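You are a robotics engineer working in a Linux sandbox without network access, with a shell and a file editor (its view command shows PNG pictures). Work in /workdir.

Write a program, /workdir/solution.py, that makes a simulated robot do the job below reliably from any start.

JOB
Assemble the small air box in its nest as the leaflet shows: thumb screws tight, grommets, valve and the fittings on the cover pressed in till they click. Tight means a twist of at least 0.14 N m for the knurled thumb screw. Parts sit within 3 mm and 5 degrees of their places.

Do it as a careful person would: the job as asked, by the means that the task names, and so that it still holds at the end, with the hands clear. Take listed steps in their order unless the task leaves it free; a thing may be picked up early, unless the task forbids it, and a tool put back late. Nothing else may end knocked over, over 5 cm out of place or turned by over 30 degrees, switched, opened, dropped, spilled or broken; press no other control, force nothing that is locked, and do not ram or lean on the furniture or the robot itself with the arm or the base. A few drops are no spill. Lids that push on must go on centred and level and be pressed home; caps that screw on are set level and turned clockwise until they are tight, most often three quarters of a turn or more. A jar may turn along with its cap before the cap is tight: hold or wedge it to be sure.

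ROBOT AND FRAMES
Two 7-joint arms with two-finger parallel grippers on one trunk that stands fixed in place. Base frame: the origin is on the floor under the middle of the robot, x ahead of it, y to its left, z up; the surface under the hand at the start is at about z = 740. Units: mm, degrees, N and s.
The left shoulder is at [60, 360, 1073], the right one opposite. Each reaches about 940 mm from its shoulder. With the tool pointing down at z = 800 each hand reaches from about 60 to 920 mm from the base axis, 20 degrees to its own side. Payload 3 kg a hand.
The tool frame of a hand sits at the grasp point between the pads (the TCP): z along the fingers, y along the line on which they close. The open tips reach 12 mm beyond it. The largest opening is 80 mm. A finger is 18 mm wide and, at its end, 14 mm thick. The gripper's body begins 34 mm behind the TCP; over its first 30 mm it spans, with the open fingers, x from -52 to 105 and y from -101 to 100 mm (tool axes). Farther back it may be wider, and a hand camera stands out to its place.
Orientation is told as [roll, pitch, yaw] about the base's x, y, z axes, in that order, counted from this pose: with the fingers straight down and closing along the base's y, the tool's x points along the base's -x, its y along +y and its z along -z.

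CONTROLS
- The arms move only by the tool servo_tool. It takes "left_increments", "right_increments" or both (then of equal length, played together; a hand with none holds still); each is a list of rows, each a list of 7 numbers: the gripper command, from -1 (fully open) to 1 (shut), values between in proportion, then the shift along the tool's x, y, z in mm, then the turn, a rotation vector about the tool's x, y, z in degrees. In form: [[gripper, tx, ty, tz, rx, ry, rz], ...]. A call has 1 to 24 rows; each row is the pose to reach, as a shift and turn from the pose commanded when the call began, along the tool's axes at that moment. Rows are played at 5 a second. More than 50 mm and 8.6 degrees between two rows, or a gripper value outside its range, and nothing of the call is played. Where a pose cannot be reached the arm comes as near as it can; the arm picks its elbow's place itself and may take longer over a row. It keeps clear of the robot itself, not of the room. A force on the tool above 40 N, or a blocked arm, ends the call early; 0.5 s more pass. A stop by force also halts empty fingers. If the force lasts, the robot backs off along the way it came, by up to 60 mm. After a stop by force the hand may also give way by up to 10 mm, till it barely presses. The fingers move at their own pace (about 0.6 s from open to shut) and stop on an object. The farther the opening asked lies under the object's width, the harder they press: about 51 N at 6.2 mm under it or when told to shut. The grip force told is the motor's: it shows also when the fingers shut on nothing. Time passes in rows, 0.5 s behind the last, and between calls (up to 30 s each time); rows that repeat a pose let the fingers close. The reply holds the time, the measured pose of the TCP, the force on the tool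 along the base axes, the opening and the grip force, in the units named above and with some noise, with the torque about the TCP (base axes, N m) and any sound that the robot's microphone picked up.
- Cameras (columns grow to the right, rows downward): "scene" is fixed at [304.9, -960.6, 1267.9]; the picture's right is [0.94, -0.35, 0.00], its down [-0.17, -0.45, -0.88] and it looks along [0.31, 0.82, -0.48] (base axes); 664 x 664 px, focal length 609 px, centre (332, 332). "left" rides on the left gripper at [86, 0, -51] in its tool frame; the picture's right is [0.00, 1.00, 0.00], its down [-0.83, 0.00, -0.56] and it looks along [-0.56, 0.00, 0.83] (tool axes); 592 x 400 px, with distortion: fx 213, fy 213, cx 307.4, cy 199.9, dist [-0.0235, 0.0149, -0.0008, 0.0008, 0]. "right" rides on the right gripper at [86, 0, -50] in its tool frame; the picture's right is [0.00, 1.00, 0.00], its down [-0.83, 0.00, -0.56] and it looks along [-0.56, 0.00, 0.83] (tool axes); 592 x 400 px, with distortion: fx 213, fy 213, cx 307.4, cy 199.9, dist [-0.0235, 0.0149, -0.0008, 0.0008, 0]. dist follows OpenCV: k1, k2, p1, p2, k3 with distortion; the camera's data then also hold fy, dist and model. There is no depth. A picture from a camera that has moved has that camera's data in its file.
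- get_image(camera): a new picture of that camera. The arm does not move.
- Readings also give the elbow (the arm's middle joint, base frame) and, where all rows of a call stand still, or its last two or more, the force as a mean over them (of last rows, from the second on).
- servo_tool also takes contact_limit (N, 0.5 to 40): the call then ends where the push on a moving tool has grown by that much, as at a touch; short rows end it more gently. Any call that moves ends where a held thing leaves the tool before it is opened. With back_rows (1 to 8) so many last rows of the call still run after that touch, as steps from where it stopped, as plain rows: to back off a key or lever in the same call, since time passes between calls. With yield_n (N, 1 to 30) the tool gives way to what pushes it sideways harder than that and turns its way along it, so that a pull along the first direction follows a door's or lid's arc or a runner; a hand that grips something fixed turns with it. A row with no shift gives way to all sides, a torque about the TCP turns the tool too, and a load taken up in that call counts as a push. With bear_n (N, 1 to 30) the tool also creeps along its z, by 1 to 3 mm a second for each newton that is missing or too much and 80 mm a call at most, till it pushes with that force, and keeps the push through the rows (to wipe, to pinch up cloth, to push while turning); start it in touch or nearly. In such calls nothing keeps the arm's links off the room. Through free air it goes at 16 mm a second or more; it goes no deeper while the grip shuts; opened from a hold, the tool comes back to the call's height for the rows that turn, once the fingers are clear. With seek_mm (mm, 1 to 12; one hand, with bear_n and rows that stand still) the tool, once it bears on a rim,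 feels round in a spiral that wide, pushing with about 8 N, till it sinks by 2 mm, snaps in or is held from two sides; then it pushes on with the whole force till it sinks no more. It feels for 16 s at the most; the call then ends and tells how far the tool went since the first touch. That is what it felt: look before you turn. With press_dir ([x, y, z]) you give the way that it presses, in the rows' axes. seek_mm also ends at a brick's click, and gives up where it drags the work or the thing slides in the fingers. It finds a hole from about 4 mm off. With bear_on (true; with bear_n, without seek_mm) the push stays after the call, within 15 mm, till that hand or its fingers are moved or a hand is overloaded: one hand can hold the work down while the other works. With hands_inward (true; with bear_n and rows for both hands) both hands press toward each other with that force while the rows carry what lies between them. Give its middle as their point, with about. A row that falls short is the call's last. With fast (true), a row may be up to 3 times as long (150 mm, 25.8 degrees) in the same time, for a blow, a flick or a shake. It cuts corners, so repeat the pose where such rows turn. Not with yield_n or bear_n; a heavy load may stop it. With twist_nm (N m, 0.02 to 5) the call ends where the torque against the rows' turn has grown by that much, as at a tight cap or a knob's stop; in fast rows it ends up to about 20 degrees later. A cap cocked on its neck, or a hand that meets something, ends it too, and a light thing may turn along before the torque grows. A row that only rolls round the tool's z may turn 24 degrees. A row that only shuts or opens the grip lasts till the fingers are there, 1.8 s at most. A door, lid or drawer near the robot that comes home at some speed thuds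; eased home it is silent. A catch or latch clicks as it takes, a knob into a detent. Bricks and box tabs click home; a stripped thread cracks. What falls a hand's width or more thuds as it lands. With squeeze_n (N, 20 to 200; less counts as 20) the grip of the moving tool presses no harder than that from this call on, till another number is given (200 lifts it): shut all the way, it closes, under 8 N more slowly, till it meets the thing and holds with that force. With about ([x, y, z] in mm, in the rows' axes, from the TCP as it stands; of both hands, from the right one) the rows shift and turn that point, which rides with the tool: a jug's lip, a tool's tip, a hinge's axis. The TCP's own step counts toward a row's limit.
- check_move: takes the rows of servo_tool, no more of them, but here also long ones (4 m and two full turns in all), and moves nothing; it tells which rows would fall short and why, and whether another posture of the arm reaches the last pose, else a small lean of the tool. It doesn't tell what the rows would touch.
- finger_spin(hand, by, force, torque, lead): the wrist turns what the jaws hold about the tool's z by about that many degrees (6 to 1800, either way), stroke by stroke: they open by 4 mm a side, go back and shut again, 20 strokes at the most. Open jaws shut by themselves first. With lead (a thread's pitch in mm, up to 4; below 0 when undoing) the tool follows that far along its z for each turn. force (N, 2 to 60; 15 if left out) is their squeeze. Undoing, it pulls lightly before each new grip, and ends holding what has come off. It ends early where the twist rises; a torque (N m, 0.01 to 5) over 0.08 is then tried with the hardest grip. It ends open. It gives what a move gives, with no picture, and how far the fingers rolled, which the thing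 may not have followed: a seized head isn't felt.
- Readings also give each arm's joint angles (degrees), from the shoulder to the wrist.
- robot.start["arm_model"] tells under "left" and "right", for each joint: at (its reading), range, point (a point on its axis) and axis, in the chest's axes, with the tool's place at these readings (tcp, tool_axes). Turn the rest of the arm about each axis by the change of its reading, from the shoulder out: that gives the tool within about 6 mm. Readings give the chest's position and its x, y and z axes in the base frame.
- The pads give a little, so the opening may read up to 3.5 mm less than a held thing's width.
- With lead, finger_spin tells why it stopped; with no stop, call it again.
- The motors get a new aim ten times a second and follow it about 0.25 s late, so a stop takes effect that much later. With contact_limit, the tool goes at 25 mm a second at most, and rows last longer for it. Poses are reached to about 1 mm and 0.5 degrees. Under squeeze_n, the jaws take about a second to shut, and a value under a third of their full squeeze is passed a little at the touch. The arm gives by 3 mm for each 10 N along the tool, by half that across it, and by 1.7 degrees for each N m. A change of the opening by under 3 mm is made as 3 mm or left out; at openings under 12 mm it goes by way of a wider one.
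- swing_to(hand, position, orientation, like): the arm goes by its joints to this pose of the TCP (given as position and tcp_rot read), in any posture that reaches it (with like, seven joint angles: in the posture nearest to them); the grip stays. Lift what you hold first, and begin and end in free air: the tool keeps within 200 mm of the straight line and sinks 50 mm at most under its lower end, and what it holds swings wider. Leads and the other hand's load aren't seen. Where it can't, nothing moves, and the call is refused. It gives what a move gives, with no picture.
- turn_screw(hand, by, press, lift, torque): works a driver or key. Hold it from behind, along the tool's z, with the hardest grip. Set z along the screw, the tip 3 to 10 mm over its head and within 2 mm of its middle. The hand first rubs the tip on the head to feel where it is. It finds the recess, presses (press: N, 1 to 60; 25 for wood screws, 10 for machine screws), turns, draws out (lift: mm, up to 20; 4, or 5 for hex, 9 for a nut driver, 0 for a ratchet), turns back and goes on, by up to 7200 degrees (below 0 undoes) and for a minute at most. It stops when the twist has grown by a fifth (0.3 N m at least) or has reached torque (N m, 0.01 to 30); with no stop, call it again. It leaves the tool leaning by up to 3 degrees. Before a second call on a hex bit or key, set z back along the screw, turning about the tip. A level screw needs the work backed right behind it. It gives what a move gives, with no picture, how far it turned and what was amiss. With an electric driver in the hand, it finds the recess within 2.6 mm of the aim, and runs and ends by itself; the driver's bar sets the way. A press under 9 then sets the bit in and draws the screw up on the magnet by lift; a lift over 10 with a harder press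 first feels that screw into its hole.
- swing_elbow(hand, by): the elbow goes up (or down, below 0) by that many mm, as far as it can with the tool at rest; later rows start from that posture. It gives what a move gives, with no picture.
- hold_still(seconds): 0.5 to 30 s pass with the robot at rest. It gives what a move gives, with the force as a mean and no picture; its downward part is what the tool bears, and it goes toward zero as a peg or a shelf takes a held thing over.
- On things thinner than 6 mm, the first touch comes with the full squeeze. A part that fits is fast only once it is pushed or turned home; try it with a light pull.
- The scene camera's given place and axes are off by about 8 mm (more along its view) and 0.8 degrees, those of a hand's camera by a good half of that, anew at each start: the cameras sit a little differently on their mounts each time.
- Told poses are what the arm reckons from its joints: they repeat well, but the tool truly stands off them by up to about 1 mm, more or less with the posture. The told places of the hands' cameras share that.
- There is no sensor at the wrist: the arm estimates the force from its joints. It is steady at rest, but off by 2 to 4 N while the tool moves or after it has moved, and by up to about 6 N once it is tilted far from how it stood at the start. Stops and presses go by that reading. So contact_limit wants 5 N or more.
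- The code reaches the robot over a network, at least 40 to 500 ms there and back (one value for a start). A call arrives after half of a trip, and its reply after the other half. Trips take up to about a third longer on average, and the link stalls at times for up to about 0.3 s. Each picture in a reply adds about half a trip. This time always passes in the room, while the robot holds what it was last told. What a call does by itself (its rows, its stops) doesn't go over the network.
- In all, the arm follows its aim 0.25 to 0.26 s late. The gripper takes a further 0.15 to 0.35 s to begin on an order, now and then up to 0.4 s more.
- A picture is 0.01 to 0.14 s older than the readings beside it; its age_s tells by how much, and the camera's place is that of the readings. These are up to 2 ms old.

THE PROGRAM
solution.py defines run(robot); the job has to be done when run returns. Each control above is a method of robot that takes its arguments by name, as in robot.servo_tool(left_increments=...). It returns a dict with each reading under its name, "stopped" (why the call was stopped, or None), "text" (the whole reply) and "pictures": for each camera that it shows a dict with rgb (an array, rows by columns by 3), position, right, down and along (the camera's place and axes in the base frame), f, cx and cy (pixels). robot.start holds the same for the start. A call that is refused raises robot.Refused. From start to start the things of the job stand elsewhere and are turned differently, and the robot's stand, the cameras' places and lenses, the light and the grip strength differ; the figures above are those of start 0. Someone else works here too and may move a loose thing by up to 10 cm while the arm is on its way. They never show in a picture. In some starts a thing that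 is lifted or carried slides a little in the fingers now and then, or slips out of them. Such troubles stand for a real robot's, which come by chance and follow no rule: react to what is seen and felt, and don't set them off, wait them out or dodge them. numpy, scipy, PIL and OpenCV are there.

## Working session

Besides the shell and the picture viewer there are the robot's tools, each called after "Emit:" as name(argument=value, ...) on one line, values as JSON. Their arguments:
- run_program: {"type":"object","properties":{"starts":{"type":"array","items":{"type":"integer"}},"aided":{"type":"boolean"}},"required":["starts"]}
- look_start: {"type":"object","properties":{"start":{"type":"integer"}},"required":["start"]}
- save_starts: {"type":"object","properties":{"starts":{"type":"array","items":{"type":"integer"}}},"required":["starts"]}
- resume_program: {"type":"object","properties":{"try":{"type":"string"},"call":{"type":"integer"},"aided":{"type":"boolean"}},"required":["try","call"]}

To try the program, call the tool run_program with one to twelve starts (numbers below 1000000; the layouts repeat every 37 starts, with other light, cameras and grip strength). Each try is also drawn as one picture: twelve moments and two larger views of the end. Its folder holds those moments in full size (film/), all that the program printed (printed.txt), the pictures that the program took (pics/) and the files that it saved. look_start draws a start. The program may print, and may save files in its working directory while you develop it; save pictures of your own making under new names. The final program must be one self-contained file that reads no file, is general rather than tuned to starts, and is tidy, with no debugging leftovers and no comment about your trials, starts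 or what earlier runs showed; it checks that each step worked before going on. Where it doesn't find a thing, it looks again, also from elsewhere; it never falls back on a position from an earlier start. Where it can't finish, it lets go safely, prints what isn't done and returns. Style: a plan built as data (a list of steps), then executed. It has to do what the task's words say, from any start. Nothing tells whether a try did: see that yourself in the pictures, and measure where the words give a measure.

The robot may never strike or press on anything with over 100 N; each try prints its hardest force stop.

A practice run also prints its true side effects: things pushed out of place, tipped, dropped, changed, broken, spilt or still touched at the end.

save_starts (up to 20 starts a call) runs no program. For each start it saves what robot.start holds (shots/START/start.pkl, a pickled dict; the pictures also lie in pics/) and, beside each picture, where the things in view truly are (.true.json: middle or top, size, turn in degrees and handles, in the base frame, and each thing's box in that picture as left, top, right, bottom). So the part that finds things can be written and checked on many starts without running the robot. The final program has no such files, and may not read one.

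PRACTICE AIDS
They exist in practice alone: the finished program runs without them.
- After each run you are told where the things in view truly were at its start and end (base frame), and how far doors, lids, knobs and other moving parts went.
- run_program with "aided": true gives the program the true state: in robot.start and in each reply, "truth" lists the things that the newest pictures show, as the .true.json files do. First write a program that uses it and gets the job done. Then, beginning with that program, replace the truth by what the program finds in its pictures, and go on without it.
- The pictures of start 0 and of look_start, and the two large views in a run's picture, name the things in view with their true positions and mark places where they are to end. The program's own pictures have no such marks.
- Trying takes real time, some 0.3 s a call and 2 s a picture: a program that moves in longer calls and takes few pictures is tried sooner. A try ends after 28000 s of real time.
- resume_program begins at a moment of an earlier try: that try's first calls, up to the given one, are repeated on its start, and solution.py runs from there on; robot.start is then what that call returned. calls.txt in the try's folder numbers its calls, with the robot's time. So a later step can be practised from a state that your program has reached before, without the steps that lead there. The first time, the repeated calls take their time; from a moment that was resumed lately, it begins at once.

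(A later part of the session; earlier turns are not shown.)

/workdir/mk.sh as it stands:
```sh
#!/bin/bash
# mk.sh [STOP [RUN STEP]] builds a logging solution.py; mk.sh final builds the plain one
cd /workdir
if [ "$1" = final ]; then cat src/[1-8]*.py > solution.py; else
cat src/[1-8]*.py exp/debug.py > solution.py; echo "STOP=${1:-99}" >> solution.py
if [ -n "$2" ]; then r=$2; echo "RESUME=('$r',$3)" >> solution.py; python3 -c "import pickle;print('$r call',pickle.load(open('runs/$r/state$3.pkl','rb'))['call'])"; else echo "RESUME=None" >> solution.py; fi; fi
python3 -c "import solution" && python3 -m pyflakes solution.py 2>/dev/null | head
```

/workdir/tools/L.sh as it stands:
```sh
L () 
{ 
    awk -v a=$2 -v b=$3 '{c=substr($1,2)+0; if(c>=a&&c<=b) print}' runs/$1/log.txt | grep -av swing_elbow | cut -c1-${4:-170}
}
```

Emit:
run_program(starts=[198,199,200,201,202,203,204,205,206,207])

```text
start 198: the program ran to its end; ended at 3922 s after 1974 calls; force stops 0; side effects: none; picture: runs/086_start198/film.png
truly, at the start (base frame, mm): water baffle middle [673.0, -127.0, 751.0], turned -179.0 degrees; support grid middle [709.0, 444.0, 744.0], turned -160.0 degrees; small filter element middle [439.0, 466.0, 758.0], turned -87.0 degrees; small air box cover middle [503.0, -227.0, 769.0], turned 113.0 degrees; brass bush middle [519.0, 263.0, 752.0], turned -124.0 degrees; brass bush middle [864.0, -177.0, 752.0], turned 144.0 degrees; brass bush middle [398.0, -2.0, 752.0], turned -139.0 degrees; flow straightener middle [833.0, -274.0, 753.0], turned -15.0 degrees; mounting grommet middle [608.0, 262.0, 749.0], turned -48.0 degrees; mounting grommet middle [476.0, 318.0, 749.0], turned -179.0 degrees; mounting grommet middle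 [702.0, 124.0, 760.0], turned -90.0 degrees; knurled thumb screw middle [756.0, 256.0, 748.0], turned -132.0 degrees; knurled thumb screw middle [748.0, 124.0, 765.0], turned -90.0 degrees; knurled thumb screw middle [748.0, 76.0, 765.0], turned -90.0 degrees; knurled thumb screw middle [748.0, 28.0, 765.0], turned -90.0 degrees; drain valve middle [681.0, 254.0, 749.0], turned -13.0 degrees
truly, at the end (base frame, mm): small air box cover middle [561.0, 100.0, 832.0], turned -90.0 degrees; brass bush middle [526.0, -18.0, 771.0], turned -17.0 degrees; brass bush middle [594.0, -18.0, 771.0], turned -136.0 degrees; brass bush middle [527.0, 218.0, 771.0], turned 70.0 degrees; mounting grommet middle [526.0, -18.0, 766.0], turned -33.0 degrees; mounting grommet middle [594.0, -18.0, 766.0], turned -90.0 degrees; mounting grommet middle [527.0, 218.0, 766.0], turned -154.0 degrees; knurled thumb screw middle [638.0, 170.0, 819.0], turned -67.0 degrees; knurled thumb screw middle [484.0, 30.0, 819.0], turned 92.0 degrees; knurled thumb screw middle [484.0, 170.0, 819.0], turned -121.0 degrees; knurled thumb screw middle [638.0, 30.0, 819.0], turned 94.0 degrees; blanking bung middle [589.0, 148.0, 838.0], turned -124.0 degrees; air temperature sensor middle [536.0, 113.0, 839.0], turned -92.0 degrees; breather elbow middle [538.0, 167.0, 843.0], turned -93.0 degrees; outlet dust cap middle [561.0, 54.0, 864.0], turned 140.0 degrees
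mend: the bush does not sit as deep as it should
fit part (bung): the hand met something on its way to the bung
DONE t=3922 cpu=416 mem=434

start 199: the program ran to its end; ended at 2678 s after 1445 calls; force stops 0; side effects: none; picture: runs/086_start199/film.png
truly, at the start (base frame, mm): water baffle middle [697.0, -282.0, 753.0], turned 0.0 degrees; support grid middle [753.0, 300.0, 744.0], turned -148.0 degrees; small filter element middle [448.0, 249.0, 758.0], turned 4.0 degrees; small air box cover middle [503.0, -379.0, 769.0], turned 91.0 degrees; brass bush middle [610.0, 130.0, 752.0], turned 54.0 degrees; brass bush middle [702.0, -122.0, 755.0], turned -90.0 degrees; brass bush middle [672.0, -172.0, 755.0], turned -29.0 degrees; flow straightener middle [729.0, -392.0, 766.0], turned 101.0 degrees; mounting grommet middle [800.0, 219.0, 749.0], turned -168.0 degrees; mounting grommet middle [688.0, 173.0, 749.0], turned 42.0 degrees; mounting grommet middle [549.0, 114.0, 749.0], turned 54.0 degrees; knurled thumb screw middle [673.0, -10.0, 765.0], turned -37.0 degrees; knurled thumb screw middle [819.0, 180.0, 748.0], turned 2.0 degrees; knurled thumb screw middle [559.0, -235.0, 751.0], turned 171.0 degrees; knurled thumb screw middle [748.0, -122.0, 765.0], turned -90.0 degrees; drain valve middle [693.0, 117.0, 749.0], turned 52.0 degrees
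truly, at the end (base frame, mm): small air box cover middle [560.0, -50.0, 832.0], turned -90.0 degrees; brass bush middle [527.0, 68.0, 771.0], turned -80.0 degrees; brass bush middle [594.0, -168.0, 771.0], turned -180.0 degrees; brass bush middle [526.0, -168.0, 771.0], turned 92.0 degrees; mounting grommet middle [594.0, -168.0, 766.0], turned -141.0 degrees; mounting grommet middle [526.0, -168.0, 766.0], turned 157.0 degrees; mounting grommet middle [527.0, 68.0, 766.0], turned 56.0 degrees; knurled thumb screw middle [484.0, 20.0, 819.0], turned 106.0 degrees; knurled thumb screw middle [483.0, -120.0, 819.0], turned -31.0 degrees; knurled thumb screw middle [638.0, 20.0, 819.0], turned 89.0 degrees; knurled thumb screw middle [637.0, -120.0, 819.0], turned 49.0 degrees; blanking bung middle [588.0, -2.0, 837.0], turned 177.0 degrees; air temperature sensor middle [535.0, -38.0, 839.0], turned -89.0 degrees; breather elbow middle [536.0, 16.0, 843.0], turned -90.0 degrees; outlet dust cap middle [560.0, -96.0, 864.0], turned 97.0 degrees
DONE t=2678 cpu=213 mem=433

start 200: the program ran to its end; ended at 5696 s after 2693 calls; force stops 0; side effects: none; picture: runs/086_start200/film.png
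truly, at the start (base frame, mm): water baffle middle [697.0, -182.0, 753.0], turned 0.0 degrees; support grid middle [748.0, 387.0, 744.0], turned -76.0 degrees; small filter element middle [374.0, 254.0, 758.0], turned 77.0 degrees; small air box cover middle [447.0, -257.0, 769.0], turned 22.0 degrees; brass bush middle [780.0, -249.0, 752.0], turned -45.0 degrees; brass bush middle [590.0, 267.0, 752.0], turned 6.0 degrees; brass bush middle [695.0, -405.0, 752.0], turned 130.0 degrees; flow straightener middle [648.0, -149.0, 753.0], turned -104.0 degrees; mounting grommet middle [760.0, 322.0, 758.0], turned -25.0 degrees; mounting grommet middle [738.0, 223.0, 749.0], turned -58.0 degrees; mounting grommet middle [715.0, 301.0, 758.0], turned -87.0 degrees; knurled thumb screw middle [736.0, -118.0, 764.0], turned -48.0 degrees; knurled thumb screw middle [621.0, 365.0, 748.0], turned -51.0 degrees; knurled thumb screw middle [858.0, -287.0, 748.0], turned 9.0 degrees; knurled thumb screw middle [748.0, -22.0, 765.0], turned -90.0 degrees; drain valve middle [797.0, 352.0, 748.0], turned -172.0 degrees
truly, at the end (base frame, mm): small air box cover middle [560.0, 51.0, 832.0], turned -90.0 degrees; brass bush middle [594.0, -68.0, 771.0], turned 84.0 degrees; brass bush middle [527.0, -68.0, 771.0], turned -118.0 degrees; brass bush middle [526.0, 169.0, 771.0], turned -176.0 degrees; flow straightener middle [648.0, -149.0, 753.0], turned -104.0 degrees; mounting grommet middle [594.0, -68.0, 766.0], turned 111.0 degrees; mounting grommet middle [526.0, -68.0, 766.0], turned -113.0 degrees; mounting grommet middle [526.0, 168.0, 766.0], turned -131.0 degrees; knurled thumb screw middle [483.0, -20.0, 822.0], turned 177.0 degrees; knurled thumb screw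 middle [618.0, 363.0, 748.0], turned -107.0 degrees; knurled thumb screw middle [483.0, 120.0, 822.0], turned 64.0 degrees; knurled thumb screw middle [637.0, -20.0, 822.0], turned 9.0 degrees; blanking bung middle [647.0, -344.0, 750.0], turned -61.0 degrees; air temperature sensor middle [736.0, -149.0, 755.0], turned -85.0 degrees; breather elbow middle [561.0, -414.0, 748.0], turned -10.0 degrees; outlet dust cap middle [768.0, -408.0, 754.0], turned -31.0 degrees
fit part (grommet): the grommet has slipped from the hand
fit part (grommet): the jaws did not close on the grommet as planned
fit part (grommet): the grommet has slipped from the hand
fit part (grommet): the grommet is not where it was
fit part (grommet): the grommet had to be drawn into the open first
fit part (grommet): the grommet does not go in
fit part (screw): the search for the screw takes too long
FAILED at 33 t=5671 cpu=1810 mem=367

start 201: the program ran to its end; ended at 2089 s after 1023 calls; force stops 0; side effects: none; picture: runs/086_start201/film.png
truly, at the start (base frame, mm): water baffle middle [925.0, -171.0, 751.0], turned 44.0 degrees; support grid middle [803.0, 464.0, 744.0], turned 2.0 degrees; small filter element middle [605.0, 412.0, 758.0], turned -85.0 degrees; small air box cover middle [526.0, -154.0, 769.0], turned 178.0 degrees; brass bush middle [752.0, 76.0, 755.0], turned -90.0 degrees; brass bush middle [752.0, 28.0, 755.0], turned -90.0 degrees; brass bush middle [678.0, -288.0, 752.0], turned -52.0 degrees; flow straightener middle [854.0, -265.0, 753.0], turned -95.0 degrees; mounting grommet middle [498.0, 341.0, 749.0], turned 59.0 degrees; mounting grommet middle [780.0, 398.0, 749.0], turned -103.0 degrees; mounting grommet middle [707.0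, 329.0, 749.0], turned -27.0 degrees; knurled thumb screw middle [793.0, 288.0, 748.0], turned -23.0 degrees; knurled thumb screw middle [717.0, 196.0, 748.0], turned 118.0 degrees; knurled thumb screw middle [735.0, -58.0, 751.0], turned 83.0 degrees; knurled thumb screw middle [789.0, -61.0, 757.0], turned 135.0 degrees; drain valve middle [698.0, 445.0, 748.0], turned 98.0 degrees
truly, at the end (base frame, mm): water baffle middle [938.0, -166.0, 745.0], turned 50.0 degrees; support grid middle [803.0, 464.0, 744.0], turned 3.0 degrees; small filter element middle [605.0, 412.0, 758.0], turned -85.0 degrees; small air box cover middle [526.0, -154.0, 769.0], turned 178.0 degrees; brass bush middle [575.0, 217.0, 771.0], turned 165.0 degrees; brass bush middle [644.0, -18.0, 771.0], turned 31.0 degrees; brass bush middle [576.0, -18.0, 771.0], turned 144.0 degrees; flow straightener middle [610.0, -350.0, 753.0], turned 130.0 degrees; mounting grommet middle [577.0, -18.0, 766.0], turned 157.0 degrees; mounting grommet middle [645.0, -18.0, 766.0], turned -112.0 degrees; mounting grommet middle [575.0, 218.0, 766.0], turned -83.0 degrees; knurled thumb screw middle [793.0, 288.0, 748.0], turned -23.0 degrees; knurled thumb screw middle [717.0, 196.0, 748.0], turned 118.0 degrees; knurled thumb screw middle [735.0, -58.0, 751.0], turned 83.0 degrees; knurled thumb screw middle [789.0, -61.0, 757.0], turned 135.0 degrees; drain valve middle [698.0, 445.0, 748.0], turned 98.0 degrees
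fit part (bush): the bush has slipped from the hand
fit part (bush): the bush has slipped from the hand
fit part (baffle): the jaws did not close on the baffle as planned
fit part (baffle): the baffle had to be drawn into the open first
fit part (baffle): there was no way to grip the baffle
fit part (baffle): the baffle had to be drawn into the open first
fit part (baffle): there was no way to grip the baffle
fit part (baffle): the baffle had to be drawn into the open first
fit part (baffle): the baffle had to be drawn into the open first
fit part (baffle): there was no way to grip the baffle
fit part (baffle): there was no way to grip the baffle
fit part (baffle): there was no way to grip the baffle
FAILED at 14 t=2089 cpu=555 mem=377

start 202: the program ran to its end; ended at 4673 s after 2373 calls; force stops 11, the hardest at 50 N; side effects: none; picture: runs/086_start202/film.png
truly, at the start (base frame, mm): water baffle middle [697.0, -132.0, 753.0], turned 0.0 degrees; support grid middle [775.0, 429.0, 744.0], turned 3.0 degrees; small filter element middle [441.0, 437.0, 758.0], turned 126.0 degrees; small air box cover middle [439.0, -253.0, 769.0], turned -166.0 degrees; brass bush middle [547.0, 276.0, 752.0], turned -63.0 degrees; brass bush middle [867.0, -189.0, 752.0], turned 30.0 degrees; brass bush middle [496.0, -83.0, 752.0], turned 158.0 degrees; flow straightener middle [786.0, -343.0, 753.0], turned 6.0 degrees; mounting grommet middle [672.0, 423.0, 749.0], turned -46.0 degrees; mounting grommet middle [494.0, 273.0, 749.0], turned -73.0 degrees; mounting grommet middle [823.0, -147.0, 749.0], turned -60.0 degrees; knurled thumb screw middle [657.0, 269.0, 748.0], turned 128.0 degrees; knurled thumb screw middle [748.0, 124.0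, 765.0], turned -90.0 degrees; knurled thumb screw middle [748.0, 76.0, 765.0], turned -90.0 degrees; knurled thumb screw middle [658.0, 328.0, 748.0], turned 92.0 degrees; drain valve middle [720.0, 356.0, 749.0], turned 15.0 degrees
truly, at the end (base frame, mm): water baffle middle [575.0, -74.0, 746.0], turned -66.0 degrees; small air box cover middle [560.0, 100.0, 832.0], turned -90.0 degrees; brass bush middle [526.0, 218.0, 771.0], turned -36.0 degrees; brass bush middle [595.0, -18.0, 771.0], turned 160.0 degrees; brass bush middle [526.0, -18.0, 771.0], turned -175.0 degrees; mounting grommet middle [594.0, -18.0, 766.0], turned 141.0 degrees; mounting grommet middle [526.0, 218.0, 766.0], turned -110.0 degrees; mounting grommet middle [526.0, -18.0, 766.0], turned -26.0 degrees; knurled thumb screw middle [637.0, 170.0, 819.0], turned -158.0 degrees; knurled thumb screw middle [483.0, 170.0, 819.0], turned 157.0 degrees; knurled thumb screw middle [637.0, 30.0, 819.0], turned -44.0 degrees; knurled thumb screw middle [483.0, 30.0, 819.0], turned 101.0 degrees; blanking bung middle [588.0, 148.0, 837.0], turned 139.0 degrees; air temperature sensor middle [535.0, 112.0, 839.0], turned -91.0 degrees; breather elbow middle [537.0, 166.0, 843.0], turned -92.0 degrees; outlet dust cap middle [560.0, 54.0, 864.0], turned -17.0 degrees
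fit part (grommet): the grommet has slipped from the hand
fit part (baffle): the baffle has slipped from the hand
fit part (valve): the valve has slipped from the hand
fit part (valve): the valve has slipped from the hand
fit part (valve): the valve is not where it was
mend: the bush does not sit as deep as it should
inspect (bush): the bush has left its place
fit part (bush): the bush is not where it was set down
fit part (bush): the bush has slipped from the hand
fit part (grid): the grid has slipped from the hand
DONE t=4673 cpu=503 mem=386

start 203: the program ran to its end; ended at 5599 s after 3107 calls; force stops 0; side effects: none; picture: runs/086_start203/film.png
truly, at the start (base frame, mm): water baffle middle [815.0, -347.0, 751.0], turned 172.0 degrees; support grid middle [697.0, 240.0, 744.0], turned -89.0 degrees; small filter element middle [469.0, 290.0, 758.0], turned 143.0 degrees; small air box cover middle [435.0, -341.0, 769.0], turned -87.0 degrees; brass bush middle [741.0, 102.0, 752.0], turned 67.0 degrees; brass bush middle [886.0, -322.0, 752.0], turned 67.0 degrees; brass bush middle [583.0, -225.0, 752.0], turned 8.0 degrees; flow straightener middle [731.0, -214.0, 766.0], turned 101.0 degrees; mounting grommet middle [675.0, 227.0, 750.0], turned 24.0 degrees; mounting grommet middle [709.0, 343.0, 750.0], turned 32.0 degrees; mounting grommet middle [704.0, 159.0, 758.0], turned -39.0 degrees; knurled thumb screw middle [612.0, 106.0, 748.0], turned -97.0 degrees; knurled thumb screw middle [805.0, 271.0, 751.0], turned 115.0 degrees; knurled thumb screw middle [651.0, -211.0, 751.0], turned 122.0 degrees; knurled thumb screw middle [748.0, -122.0, 765.0], turned -90.0 degrees; drain valve middle [619.0, 257.0, 749.0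], turned -3.0 degrees
truly, at the end (base frame, mm): small air box cover middle [560.0, -50.0, 832.0], turned -90.0 degrees; brass bush middle [595.0, -169.0, 771.0], turned -111.0 degrees; brass bush middle [526.0, -168.0, 771.0], turned 167.0 degrees; brass bush middle [526.0, 67.0, 771.0], turned -20.0 degrees; mounting grommet middle [594.0, -168.0, 766.0], turned -89.0 degrees; mounting grommet middle [526.0, -168.0, 766.0], turned -66.0 degrees; mounting grommet middle [526.0, 68.0, 766.0], turned 23.0 degrees; knurled thumb screw middle [483.0, -120.0, 819.0], turned -7.0 degrees; knurled thumb screw middle [483.0, 20.0, 819.0], turned -116.0 degrees; knurled thumb screw middle [637.0, 20.0, 819.0], turned 86.0 degrees; knurled thumb screw middle [637.0, -120.0, 819.0], turned -77.0 degrees; blanking bung middle [588.0, -2.0, 838.0], turned -30.0 degrees; air temperature sensor middle [535.0, -38.0, 839.0], turned -90.0 degrees; breather elbow middle [536.0, 17.0, 843.0], turned -90.0 degrees; outlet dust cap middle [560.0, -96.0, 864.0], turned -4.0 degrees
fit part (bush): the hand met something on its way to the bush
fit part (screw): the screw has slipped from the hand
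fit part (sensor): the sensor is not where it was
fit part (sensor): the sensor is not where it was
fit part (sensor): the sensor is not where it was
DONE t=5599 cpu=2864 mem=435

start 204: the program ran to its end; ended at 3276 s after 1706 calls; force stops 0; side effects: none; picture: runs/086_start204/film.png
truly, at the start (base frame, mm): water baffle middle [697.0, -282.0, 753.0], turned 0.0 degrees; support grid middle [655.0, 291.0, 744.0], turned -13.0 degrees; small filter element middle [448.0, 226.0, 758.0], turned -76.0 degrees; small air box cover middle [466.0, -354.0, 769.0], turned -115.0 degrees; brass bush middle [605.0, 126.0, 752.0], turned 163.0 degrees; brass bush middle [809.0, -282.0, 752.0], turned -31.0 degrees; brass bush middle [634.0, -293.0, 752.0], turned 102.0 degrees; flow straightener middle [623.0, -481.0, 753.0], turned -170.0 degrees; mounting grommet middle [718.0, 253.0, 750.0], turned 65.0 degrees; mounting grommet middle [655.0, 219.0, 749.0], turned 26.0 degrees; mounting grommet middle [752.0, 180.0, 749.0], turned 143.0 degrees; knurled thumb screw middle [755.0, 108.0, 748.0], turned 12.0 degrees; knurled thumb screw middle [748.0, -26.0, 765.0], turned -90.0 degrees; knurled thumb screw middle [698.0, -24.0, 765.0], turned -144.0 degrees; knurled thumb screw middle [745.0, -168.0, 765.0], turned -157.0 degrees; drain valve middle [692.0, 204.0, 749.0], turned -8.0 degrees
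truly, at the end (base frame, mm): small filter element middle [561.0, -51.0, 802.0], turned -90.0 degrees; small air box cover middle [560.0, -50.0, 832.0], turned -90.0 degrees; brass bush middle [526.0, 67.0, 771.0], turned -126.0 degrees; brass bush middle [594.0, -168.0, 771.0], turned -92.0 degrees; brass bush middle [526.0, -168.0, 771.0], turned 43.0 degrees; flow straightener middle [623.0, -481.0, 753.0], turned -170.0 degrees; mounting grommet middle [594.0, -169.0, 766.0], turned 19.0 degrees; mounting grommet middle [526.0, -168.0, 766.0], turned 128.0 degrees; mounting grommet middle [527.0, 68.0, 766.0], turned 113.0 degrees; knurled thumb screw middle [637.0, 19.0, 819.0], turned -129.0 degrees; knurled thumb screw middle [483.0, 20.0, 819.0], turned 134.0 degrees; knurled thumb screw middle [637.0, -121.0, 819.0], turned 172.0 degrees; knurled thumb screw middle [483.0, -120.0, 819.0], turned -51.0 degrees; blanking bung middle [589.0, -3.0, 838.0], turned 103.0 degrees; air temperature sensor middle [926.0, -267.0, 749.0], turned -135.0 degrees; breather elbow middle [537.0, 16.0, 843.0], turned -91.0 degrees
fit part (sensor): no way for the right hand
fit part (sensor): no way for the right hand
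fit part (sensor): no way for the right hand
fit part (sensor): no way for the right hand
fit part (sensor): no way for the right hand
fit part (sensor): the jaws did not close on the sensor as planned
fit part (sensor): no way for the right hand
fit part (sensor): no way for the right hand
fit part (sensor): no way for the right hand
fit part (sensor): there was no way to grip the sensor
FAILED at 43 t=3276 cpu=556 mem=442

start 205: the program ran to its end; ended at 5478 s after 2802 calls; force stops 0; side effects: none; picture: runs/086_start205/film.png
truly, at the start (base frame, mm): water baffle middle [697.0, -232.0, 753.0], turned 0.0 degrees; support grid middle [700.0, 307.0, 744.0], turned -90.0 degrees; small filter element middle [444.0, 336.0, 758.0], turned -150.0 degrees; small air box cover middle [452.0, -369.0, 769.0], turned 52.0 degrees; brass bush middle [871.0, -238.0, 752.0], turned 2.0 degrees; brass bush middle [825.0, 263.0, 752.0], turned 135.0 degrees; brass bush middle [683.0, -157.0, 746.0], turned 91.0 degrees; flow straightener middle [560.0, -184.0, 753.0], turned -14.0 degrees; mounting grommet middle [773.0, 309.0, 749.0], turned 128.0 degrees; mounting grommet middle [716.0, 239.0, 751.0], turned 180.0 degrees; mounting grommet middle [674.0, 161.0, 749.0], turned -91.0 degrees; knurled thumb screw middle [391.0, 125.0, 751.0], turned -82.0 degrees; knurled thumb screw middle [748.0, 24.0, 765.0], turned -90.0 degrees; knurled thumb screw middle [616.0, -163.0, 751.0], turned 161.0 degrees; knurled thumb screw middle [716.0, 168.0, 751.0], turned 21.0 degrees; drain valve middle [775.0, 176.0, 749.0], turned 95.0 degrees
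truly, at the end (base frame, mm): small air box cover middle [561.0, 0.0, 832.0], turned -90.0 degrees; brass bush middle [527.0, -118.0, 771.0], turned 30.0 degrees; brass bush middle [526.0, 118.0, 771.0], turned 97.0 degrees; brass bush middle [595.0, -118.0, 771.0], turned 171.0 degrees; mounting grommet middle [526.0, 118.0, 766.0], turned 38.0 degrees; mounting grommet middle [595.0, -118.0, 766.0], turned -128.0 degrees; mounting grommet middle [527.0, -118.0, 766.0], turned 22.0 degrees; knurled thumb screw middle [483.0, 70.0, 819.0], turned -154.0 degrees; knurled thumb screw middle [637.0, -70.0, 819.0], turned -162.0 degrees; knurled thumb screw middle [483.0, -70.0, 819.0], turned 60.0 degrees; knurled thumb screw middle [637.0, 70.0, 819.0], turned 56.0 degrees; blanking bung middle [589.0, 48.0, 838.0], turned 150.0 degrees; air temperature sensor middle [536.0, 12.0, 839.0], turned -90.0 degrees; breather elbow middle [537.0, 67.0, 843.0], turned -89.0 degrees; outlet dust cap middle [561.0, -46.0, 864.0], turned -57.0 degrees
fit part (grommet): the grommet does not go in
fit part (screw): the hand met something on its way to the screw
fit part (screw): the hand met something on its way to the screw
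fit part (screw): the screw has slipped from the hand
start screw (screw): a screw does not stand in its hole
inspect (bush): the bush has left its place
fit part (bush): the bush has slipped from the hand
fit part (bush): the bush does not go in
DONE t=5478 cpu=763 mem=435

start 206: the program ran to its end; ended at 2393 s after 1179 calls; force stops 0; side effects: none; picture: runs/086_start206/film.png
truly, at the start (base frame, mm): water baffle middle [697.0, -232.0, 753.0], turned 0.0 degrees; support grid middle [714.0, 338.0, 744.0], turned -174.0 degrees; small filter element middle [371.0, 247.0, 758.0], turned 3.0 degrees; small air box cover middle [380.0, -294.0, 769.0], turned -105.0 degrees; brass bush middle [415.0, -74.0, 752.0], turned -102.0 degrees; brass bush middle [743.0, -199.0, 755.0], turned -154.0 degrees; brass bush middle [622.0, -226.0, 752.0], turned -163.0 degrees; flow straightener middle [772.0, -460.0, 753.0], turned -136.0 degrees; mounting grommet middle [643.0, 354.0, 750.0], turned 102.0 degrees; mounting grommet middle [646.0, 184.0, 749.0], turned 28.0 degrees; mounting grommet middle [702.0, 24.0, 760.0], turned -90.0 degrees; knurled thumb screw middle [752.0, 155.0, 748.0], turned 27.0 degrees; knurled thumb screw middle [748.0, 24.0, 765.0], turned -90.0 degrees; knurled thumb screw middle [748.0, -24.0, 765.0], turned -90.0 degrees; knurled thumb screw middle [748.0, -72.0, 765.0], turned -90.0 degrees; drain valve middle [588.0, 278.0, 749.0], turned -113.0 degrees
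truly, at the end (base frame, mm): water baffle middle [560.0, 19.0, 762.0], turned 90.0 degrees; support grid middle [661.0, 560.0, 744.0], turned 180.0 degrees; small filter element middle [700.0, 360.0, 758.0], turned 30.0 degrees; small air box cover middle [380.0, -294.0, 769.0], turned -105.0 degrees; brass bush middle [525.0, 118.0, 771.0], turned -161.0 degrees; brass bush middle [594.0, -117.0, 771.0], turned -124.0 degrees; brass bush middle [526.0, -118.0, 771.0], turned 123.0 degrees; flow straightener middle [772.0, -460.0, 753.0], turned -136.0 degrees; mounting grommet middle [595.0, -117.0, 766.0], turned 145.0 degrees; mounting grommet middle [527.0, -118.0, 766.0], turned 23.0 degrees; mounting grommet middle [526.0, 118.0, 766.0], turned 22.0 degrees; knurled thumb screw middle [752.0, 155.0, 748.0], turned 27.0 degrees; knurled thumb screw middle [748.0, 24.0, 765.0], turned -90.0 degrees; knurled thumb screw middle [748.0, -24.0, 765.0], turned -90.0 degrees; knurled thumb screw middle [748.0, -72.0, 765.0], turned -90.0 degrees; blanking bung middle [667.0, -264.0, 750.0], turned -103.0 degrees
fit part (valve): the valve has slipped from the hand
fit part (valve): the valve had to be drawn into the open first
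fit part (valve): the valve had to be drawn into the open first
fit part (valve): the valve had to be drawn into the open first
fit part (valve): the valve had to be drawn into the open first
fit part (valve): there was no way to grip the valve
fit part (valve): the valve had to be drawn into the open first
fit part (valve): there was no way to grip the valve
fit part (valve): the valve had to be drawn into the open first
fit part (valve): the valve had to be drawn into the open first
FAILED at 15 t=2266 cpu=538 mem=358

start 207: the program ran to its end; ended at 3222 s after 1847 calls; force stops 1, the hardest at 42 N; side effects: none; picture: runs/086_start207/film.png
truly, at the start (base frame, mm): water baffle middle [697.0, -232.0, 753.0], turned 0.0 degrees; support grid middle [628.0, 366.0, 744.0], turned -89.0 degrees; small filter element middle [346.0, 282.0, 758.0], turned -148.0 degrees; small air box cover middle [504.0, -353.0, 769.0], turned 7.0 degrees; brass bush middle [702.0, -24.0, 755.0], turned -90.0 degrees; brass bush middle [699.0, 120.0, 755.0], turned 83.0 degrees; brass bush middle [646.0, -421.0, 752.0], turned 19.0 degrees; flow straightener middle [529.0, -180.0, 753.0], turned 75.0 degrees; mounting grommet middle [621.0, 238.0, 749.0], turned 15.0 degrees; mounting grommet middle [696.0, 218.0, 749.0], turned -141.0 degrees; mounting grommet middle [702.0, 24.0, 760.0], turned -90.0 degrees; knurled thumb screw middle [722.0, 172.0, 748.0], turned 100.0 degrees; knurled thumb screw middle [748.0, 24.0, 765.0], turned -90.0 degrees; knurled thumb screw middle [784.0, -308.0, 754.0], turned 30.0 degrees; knurled thumb screw middle [746.0, -117.0, 765.0], turned 147.0 degrees; drain valve middle [667.0, 169.0, 749.0], turned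 -147.0 degrees
truly, at the end (base frame, mm): small air box cover middle [560.0, 0.0, 832.0], turned -90.0 degrees; brass bush middle [526.0, -118.0, 771.0], turned 45.0 degrees; brass bush middle [594.0, -118.0, 771.0], turned 146.0 degrees; brass bush middle [526.0, 118.0, 771.0], turned 150.0 degrees; mounting grommet middle [526.0, -118.0, 766.0], turned 39.0 degrees; mounting grommet middle [594.0, -118.0, 766.0], turned -63.0 degrees; mounting grommet middle [526.0, 118.0, 766.0], turned -177.0 degrees; knurled thumb screw middle [483.0, -70.0, 819.0], turned -121.0 degrees; knurled thumb screw middle [483.0, 70.0, 819.0], turned 146.0 degrees; knurled thumb screw middle [637.0, 70.0, 819.0], turned 115.0 degrees; knurled thumb screw middle [637.0, -70.0, 819.0], turned -94.0 degrees; blanking bung middle [588.0, 48.0, 837.0], turned 73.0 degrees; air temperature sensor middle [535.0, 12.0, 839.0], turned -91.0 degrees; breather elbow middle [536.0, 66.0, 843.0], turned -90.0 degrees; outlet dust cap middle [561.0, -46.0, 864.0], turned 81.0 degrees
mend: the bush has left its place
DONE t=3222 cpu=507 mem=434
```

```bash
cd /workdir
. tools/L.sh; grep -n "baffle" runs/086_start202/log.txt | cut -c1-220 | head -40
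```

```text
9:[99 151s]   stock(44 views): cover[ 439.1 -252.9  768.8] t0 s0.62 grid[774.8 429.4 744.5] t0 s0.49 filter[440.1 437.3 758. ] t0 s0.69 cap[ 725.3 -249.5  765.4] t0 s0.67 valve[719.4 356.2 749. ] t0 s0.52 bung[ 700.5 -33
172:[423 770s] STEP 14 fit_part baffle try 1 cpu 74
173:[431 787s]   measured  baffle[ 697.  -132.   752.6] t0 s0.71 local [232.3 137.2  12.6] moved 0.5 0 (was s0.55)
179:[441 811s] !! fit part (baffle): the baffle has slipped from the hand
192:[468 852s]   stock(8 views): baffle[ 697.2 -132.3  752.4] t0 s0.62 | missing []
193:[468 852s] STEP 14 fit_part baffle try 2 cpu 93
198:[478 878s]   measured  baffle[ 697.3 -132.3  752.5] t0 s0.81 local [232.6 137.5  12.5] moved 0.2 0 (was s0.62)
217:[516 950s]   seat baffle [-0.  -0.5 -0.7] tilt 0.3 yaw -0.23
```

```bash
cd /workdir && grep -n -E "sensor|!!| way " runs/086_start204/log.txt | tail -60 | cut -c1-200
```

```text
116:[319 584s]   way R w22/36 u45y1-d45y90 t0H (0.8/1.9)
143:[374 670s]   way L w13/27 d0y-60-d0y-90 t0H (0.2/0.2)
168:[434 761s]   way R w13/27 d0y45-u0y90 t0H (0.2/0.2)
190:[476 835s]   way R w13/27 d0y15-u0y90 t0H (0.2/0.2)
215:[527 912s]   way R w12/26 u0y90-u0y180 t0H (0.2/0.2)
235:[573 997s]   way L w16/30 u7y-60-u7y-45 t0H (1.0/1.9)
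285:[658 1124s]   way L w11/25 u1y-0-d0y-90 t0H (0.3/0.3)
304:[706 1204s]   way L w10/24 u8y-76-u7y-90 t0H (0.7/0.7)
329:[776 1315s]   way R w44/58 u8y-25-u7y-0 t0H (0.3/0.3)
350:[825 1395s]   way R w21/35 u0y-165-d0y-0 t0H (0.1/0.1)
380:[892 1510s]   way R w21/35 d8y45-d8y-150 t0H (0.1/0.1)
412:[957 1636s]   way R w21/35 d0y45-d0y-15 t0H (0.1/0.1)
443:[1022 1757s]   way L* w24/38 d10r9y-72-d12y-155 t75 (1.5/1.6)
459:[1061 1851s]   way L w21/35 u37y59-d37y-135 t0H (0.5/0.9)
590:[1304 2369s]   way L w16/30 d0y-60-d0y-15 t0H (0.2/0.2)
623:[1364 2457s]   way R w34/48 u7r7y86-d0y30 t90 (0.3/0.4) > L w34/48 d30y-150-u60y90 t0H (0.5/1.5) > L w16/30 d0y-0-d0y-90 t0H (0.1/0.1)
634:[1393 2528s]   way L w34/42 d31r6y-146-u60y-0 t0H (3.6/7.1)
662:[1445 2621s] STEP 43 fit_part sensor try 1 cpu 258
665:[1456 2641s]   measured  sensor[ 916.  -280.8  749.2] t90 s0.49 local [230.4 356.1   9.2] moved 0.7 0 (was s0.52)
666:[1456 2641s]   way R* w39/52 u51y-119-u50y103 t90 (5.9/7.0)
667:[1456 2641s] !! fit part (sensor): no way for the right hand
668:[1456 2641s] STEP 43 fit_part sensor try 2 cpu 288
670:[1463 2677s]   measured  sensor[ 916.4 -280.9  749.2] t90 s0.48 local [230.5 356.5   9.2] moved 0.4 0 (was s0.49)
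671:[1463 2677s]   way R* w40/51 u52y-114-u51y108 t90 (6.2/7.0)
672:[1463 2677s] !! fit part (sensor): no way for the right hand
673:[1463 2677s] STEP 43 fit_part sensor try 3 cpu 317
674:[1469 2711s]   measured  sensor[ 915.8 -280.8  749.1] t90 s0.48 local [230.5 355.9   9.1] moved 0.5 1 (was s0.48)
675:[1469 2711s]   way R* w40/54 u51y-115-u51y106 t90 (6.2/7.0)
676:[1469 2711s] !! fit part (sensor): no way for the right hand
688:[1561 2874s]   measured  sensor[ 917.1 -279.2  749.2] t90 s0.46 local [228.9 357.2   9.2] moved 2.1 2 (was s0.48)
690:[1561 2874s] STEP 43 fit_part sensor try 4 cpu 356
691:[1567 2891s]   measured  sensor[ 916.2 -280.7  749.2] t90 s0.47 local [230.3 356.3   9.2] moved 0.4 0 (was s0.48)
692:[1567 2891s]   way R* w40/52 u51y-116-u49y104 t90 (6.2/6.9)
693:[1567 2891s] !! fit part (sensor): no way for the right hand
694:[1567 2891s] STEP 43 fit_part sensor try 5 cpu 389
695:[1573 2927s]   measured  sensor[ 915.8 -280.8  749.1] t90 s0.46 local [230.5 355.9   9.1] moved 0.4 0 (was s0.47)
696:[1573 2927s]   way R* w40/55 u52y-114-u51y108 t90 (6.8/8.0)
697:[1573 2927s] !! fit part (sensor): no way for the right hand
698:[1573 2927s] STEP 43 fit_part sensor try 6 cpu 422
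699:[1579 2963s]   measured  sensor[ 916.5 -280.7  750.8] t90 s0.48 local [230.3 356.6  10.8] moved 1.8 2 (was s0.46)
700:[1579 2963s]   way R* w11/20 u59r6y-150-u56y105 t90 (7.5/10.1)
703:[1590 3013s] !! fit part (sensor): the jaws did not close on the sensor as planned
712:[1681 3151s]   measured  sensor[ 926.3 -267.2  749.2] t90 s0.48 local [216.8 366.4   9.2] moved 16.8 7 (was s0.48)
714:[1681 3151s] STEP 43 fit_part sensor try 7 cpu 466
715:[1687 3166s]   measured  sensor[ 925.6 -268.   749.1] t90 s0.53 local [217.6 365.7   9.1] moved 15.7 9 (was s0.48)
716:[1687 3166s]   way None
718:[1687 3166s] !! fit part (sensor): no way for the right hand
719:[1687 3166s] STEP 43 fit_part sensor try 8 cpu 490
720:[1693 3196s]   measured  sensor[ 925.2 -268.3  749.2] t90 s0.50 local [217.9 365.3   9.2] moved 0.4 1 (was s0.53)
721:[1693 3196s]   way None
723:[1693 3196s] !! fit part (sensor): no way for the right hand
724:[1693 3196s] STEP 43 fit_part sensor try 9 cpu 511
725:[1699 3223s]   measured  sensor[ 925.1 -268.1  749.1] t90 s0.50 local [217.8 365.2   9.1] moved 0.2 0 (was s0.50)
726:[1699 3223s]   way None
728:[1699 3223s] !! fit part (sensor): no way for the right hand
729:[1699 3223s] STEP 43 fit_part sensor try 10 cpu 532
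730:[1705 3249s]   measured  sensor[ 925.1 -268.4  749.3] t90 s0.48 local [218.  365.2   9.3] moved 0.3 1 (was s0.50)
731:[1705 3249s]   way None
733:[1705 3249s] !! fit part (sensor): there was no way to grip the sensor
734:[1706 3276s] !! FAILED at 43 t=3276 cpu=556 mem=442
```

```bash
cd /workdir && ./mk.sh final; sed -n '217,420p' runs/086_start202/log.txt | grep -v -E "look over|stock\(|  feel |  load " | cut -c1-190 | head -130
```

```text
[516 950s]   seat baffle [-0.  -0.5 -0.7] tilt 0.3 yaw -0.23
[517 951s] STEP 15 fit_part valve try 1 cpu 102
[518 951s]       swing_elbow
[521 960s]       swing_elbow
[528 973s]       swing_elbow
[529 975s]       swing_elbow
[532 984s]   measured  valve[719.5 356.1 749. ] t0 s0.70 local [-255.8  160.2    9. ] moved 0.2 0 (was s0.52)
[532 984s]   way L w16/30 u7y-60-u8y-45 t0H (0.6/1.9)
[534 987s]       swing_elbow
[535 989s]       swing_elbow
[542 1004s]       squash 11.8 w14.6 gf14.4
[543 1005s]       squash 11.8 w14.6 gf15.1
[543 1005s]     grip True w14.6/15.5 gf15.1
[545 1007s]   insert
[546 1007s]       swing_elbow
[547 1009s]      stopped: stopped in row 11 (left hand): the held thing left the tool; the commanded pose is now the measured one
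[547 1012s] !! fit part (valve): the valve has slipped from the hand
[559 1028s]       swing_elbow
[560 1029s]       swing_elbow
[565 1038s]       swing_elbow
[570 1052s]   measured  screw[657.2 328.7 747.9] t75 s0.51 local [-228.5   97.8    7.9] moved 0.9 0 (was s0.49)
[570 1052s]   measured  screw[656.1 269.7 747.9] t75 s0.47 local [-169.5   96.7    7.9] moved 0.4 1 (was s0.43)
[570 1052s] STEP 15 fit_part valve try 2 cpu 110
[574 1059s]       swing_elbow
[577 1066s]       swing_elbow
[578 1069s]       swing_elbow
[580 1074s]   measured  valve[592.6 248.3 749. ] t0 s0.66 local [-148.1   33.1    9. ] moved 0.1 0 (was s0.57)
[580 1074s]   way L w16/30 u8y75-u8y-45 t0H (0.6/1.9)
[589 1094s]       squash 11.8 w14.6 gf14.9
[590 1095s]       squash 11.8 w14.6 gf14.2
[590 1095s]     grip True w14.6/15.5 gf14.2
[592 1096s]   insert
[594 1098s]       swing_elbow
[595 1100s]      stopped: stopped in row 18 (left hand): the held thing left the tool; the commanded pose is now the measured one
[595 1104s] !! fit part (valve): the valve has slipped from the hand
[613 1130s]       swing_elbow
[615 1134s]   measured  screw[656.3 269.8 747.9] t75 s0.45 local [-169.6   96.9    7.9] moved 0.5 0 (was s0.43)
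[615 1134s] STEP 15 fit_part valve try 3 cpu 116
[621 1149s]   measured  valve[524.1 131.8 758.5] t180 s0.42 local [-31.8 -35.5  18.5] moved 0.7 0 (was s0.58)
[622 1149s]       swing_elbow
[630 1162s]       swing_elbow
[631 1164s]       swing_elbow
[633 1168s]   measured  valve[524.4 131.2 758.5] t180 s0.44 local [-31.1 -35.1  18.5] moved 0.3 0 (was s0.58)
[633 1168s]   way L* w9/29 u2y-8-u2y-95 t180 (11.4/11.4)
[634 1168s]       swing_elbow
[635 1187s]       swing_elbow
[638 1195s] !! fit part (valve): the valve is not where it was
[662 1231s]       swing_elbow
[663 1234s]       swing_elbow
[683 1266s]       swing_elbow
[684 1267s]       swing_elbow
[695 1282s]       swing_elbow
[696 1284s]       swing_elbow
[701 1292s]       swing_elbow
[702 1293s]       swing_elbow
[705 1296s]       swing_elbow
[710 1306s]       swing_elbow
[711 1308s]       swing_elbow
[718 1317s]       swing_elbow
[736 1347s]   measured  cover[ 439.1 -253.1  768.9] t0 s0.66 local [ 353.1 -120.8   28.9] moved 1.5 0 (was s0.62)
[736 1347s]   measured  grid[775.  429.1 743.1] t1 s0.53 local [-328.7  215.7    3.1] moved 1.2 1 (was s0.49)
[736 1347s]   measured  filter[440.1 437.9 757.3] t0 s0.65 local [-337.9 -119.1   17.3] moved 0.9 0 (was s0.69)
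[736 1347s]   measured  cap[ 725.2 -249.5  765.4] t0 s0.60 local [349.8 165.3  25.4] moved 0.8 0 (was s0.67)
[736 1347s]   measured  bung[ 700.5 -331.6  750.5] t0 s0.58 local [431.8 140.5  10.5] moved 0.1 0 (was s0.59)
[736 1347s]   measured  elbow[ 595.7 -109.5  748.5] t90 s0.59 local [209.6  35.9   8.5] moved 1.8 1 (was s0.52)
[736 1347s]   measured  straightener[ 786.5 -342.8  753. ] t0 s0.63 local [443.1 226.5  13. ] moved 0.2 0 (was s0.61)
[736 1347s]   measured  screw[747.7  76.3 764.8] t0 s0.61 local [ 23.9 188.1  24.8] moved 0.7 0 (was s0.57)
[736 1347s]   measured  screw[747.7 124.5 764.6] t0 s0.65 local [-24.2 188.2  24.6] moved 0.9 0 (was s0.55)
[736 1347s]   measured  screw[657.5 328.3 747.9] t75 s0.45 local [-228.1   98.2    7.9] moved 0.5 0 (was s0.49)
[736 1347s]   measured  screw[656.4 269.3 747.8] t75 s0.42 local [-169.1   96.9    7.8] moved 0.6 0 (was s0.43)
[736 1347s]   measured  sensor[735.6 -97.5 755.1] t0 s0.59 local [197.8 175.8  15.1] moved 0.9 0 (was s0.60)
[736 1347s]   measured  valve[524.6 130.6 759.8] t173 s0.61 local [-30.5 -34.9  19.8] moved 1.5 7 (was s0.44)
[736 1347s] STEP 15 fit_part valve try 4 cpu 153
[740 1366s]       swing_elbow
[741 1368s]       swing_elbow
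[745 1375s]       swing_elbow
[748 1385s]   measured  valve[524.6 131.1 759.8] t175 s0.53 local [-31.  -35.   19.8] moved 1.3 5 (was s0.44)
[748 1385s]   way L* w9/30 d2y179-u4y-89 t180 (10.7/10.7)
[750 1409s]       swing_elbow
[751 1410s]       swing_elbow
[759 1433s]       squash 8.1 w13.0 gf17.3
[760 1434s]       squash 8.1 w13.0 gf17.4
[760 1434s]     grip False w13.0/9.3 gf17.4
[762 1436s]   set_down
[764 1439s]       swing_elbow
[765 1440s]       swing_elbow
[770 1454s]   released at [170.6  60.5  17.1] tilt 179.7 F[ 2.4 -2.   4. ] w10.6>28 u3y17
[777 1463s]       swing_elbow
[778 1465s]       swing_elbow
[780 1469s]   measured  valve[621.1 -81.6 749. ] t180 s0.61 local [181.8  61.3   9. ] moved 11.3 0 (was s0.26)
[780 1469s]   way R w9/23 d30y90-u52y150 t90 (2.5/5.0) > R w16/30 d30y150-u52y150 t0 (1.1/2.6) > L w16/30 u8y-15-u8y-45 t0H (0.6/1.9)
[781 1469s]       swing_elbow
[782 1487s]       swing_elbow
[784 1493s]       swing_elbow
[791 1508s]       squash 8.0 w9.2 gf6.2
[792 1510s]       squash 8.0 w9.2 gf6.2
[792 1510s]     grip True w9.2/9.2 gf6.2
[794 1511s]   set_down
[795 1511s]       swing_elbow
[796 1513s]       swing_elbow
[800 1524s]   released at [ 164.3 -208.5    9.5] tilt 97.9 F[ 1.4 -1.4  1.8] w9.2>23 u54y150
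[808 1542s]   measured  valve[358.6 -68.2 747.7] t90 s0.54 local [ 168.1 -201.1    7.7] moved 0.9 8 (was s0.58)
[808 1542s]   way R w16/30 d30y149-u52y180 t0 (1.1/2.6) > L w16/30 u8y-45-u8y-45 t0H (0.7/2.0)
[814 1569s]       squash 11.8 w14.4 gf11.7
[815 1570s]       squash 11.8 w14.4 gf11.6
[815 1570s]     grip True w14.4/15.5 gf11.6
[817 1571s]   set_down
[821 1582s]   released at [   9.7 -202.2    0.8] tilt 7.9 F[ 1.3 -0.7  0.9] w14.4>30 u54y180
[824 1591s]   unwind [26.3, -52.6, -46.6, 160.9, -38.9, 66.6, 11.4]
[825 1591s]       swing_to
[833 1613s]   measured  valve[357.3  91.2 749. ] t0 s0.62 local [   8.7 -202.3    9. ] moved 1.8 8 (was s0.48)
[833 1613s]   way L w16/30 u7y-45-u8y-45 t0H (0.7/2.0)
[841 1628s]       squash 11.8 w14.6 gf16.1
[842 1629s]       squash 11.8 w14.6 gf15.6
[842 1629s]     grip True w14.6/15.5 gf15.6
[844 1631s]   insert
[846 1635s]     sighted housing [-0.3  0.6  0.9] -0.1 s0.59 n1
[850 1640s]     sighted housing [-0.1  0.6  0.8] -0.1 s0.59 n1
[859 1652s]      heard snap, pop
[859 1654s]     bear(18, 4) d[ 0.7 -1.2 -5.4] z774.3 F[ 2.5 -1.5  8.8]
[861 1657s]   released at [-55.5 -21.5  12.4] tilt 0.2 F[ 2.5 -1.5  8.8] w15.1>24 u5y-45
[861 1657s] STEP 13 mend  try 1 cpu 213
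[866 1665s]   inspected bush[525.9 218.5 770.6] t0 s0.71 [-118.4  -33.6   18.1]
[868 1671s]       swing_elbow
[869 1672s]       swing_elbow
[873 1683s]   inspected bush[526.5 -18.4 770.6] t0 s0.74 [118.5 -33.2  18.1]
[874 1683s]       swing_elbow
[875 1685s]       swing_elbow
[879 1693s]   inspected bush[595.6 -18.2 774.2] t0 s0.52 [118.3  35.9  21.7]
[879 1693s]   stance left d0y-75
```

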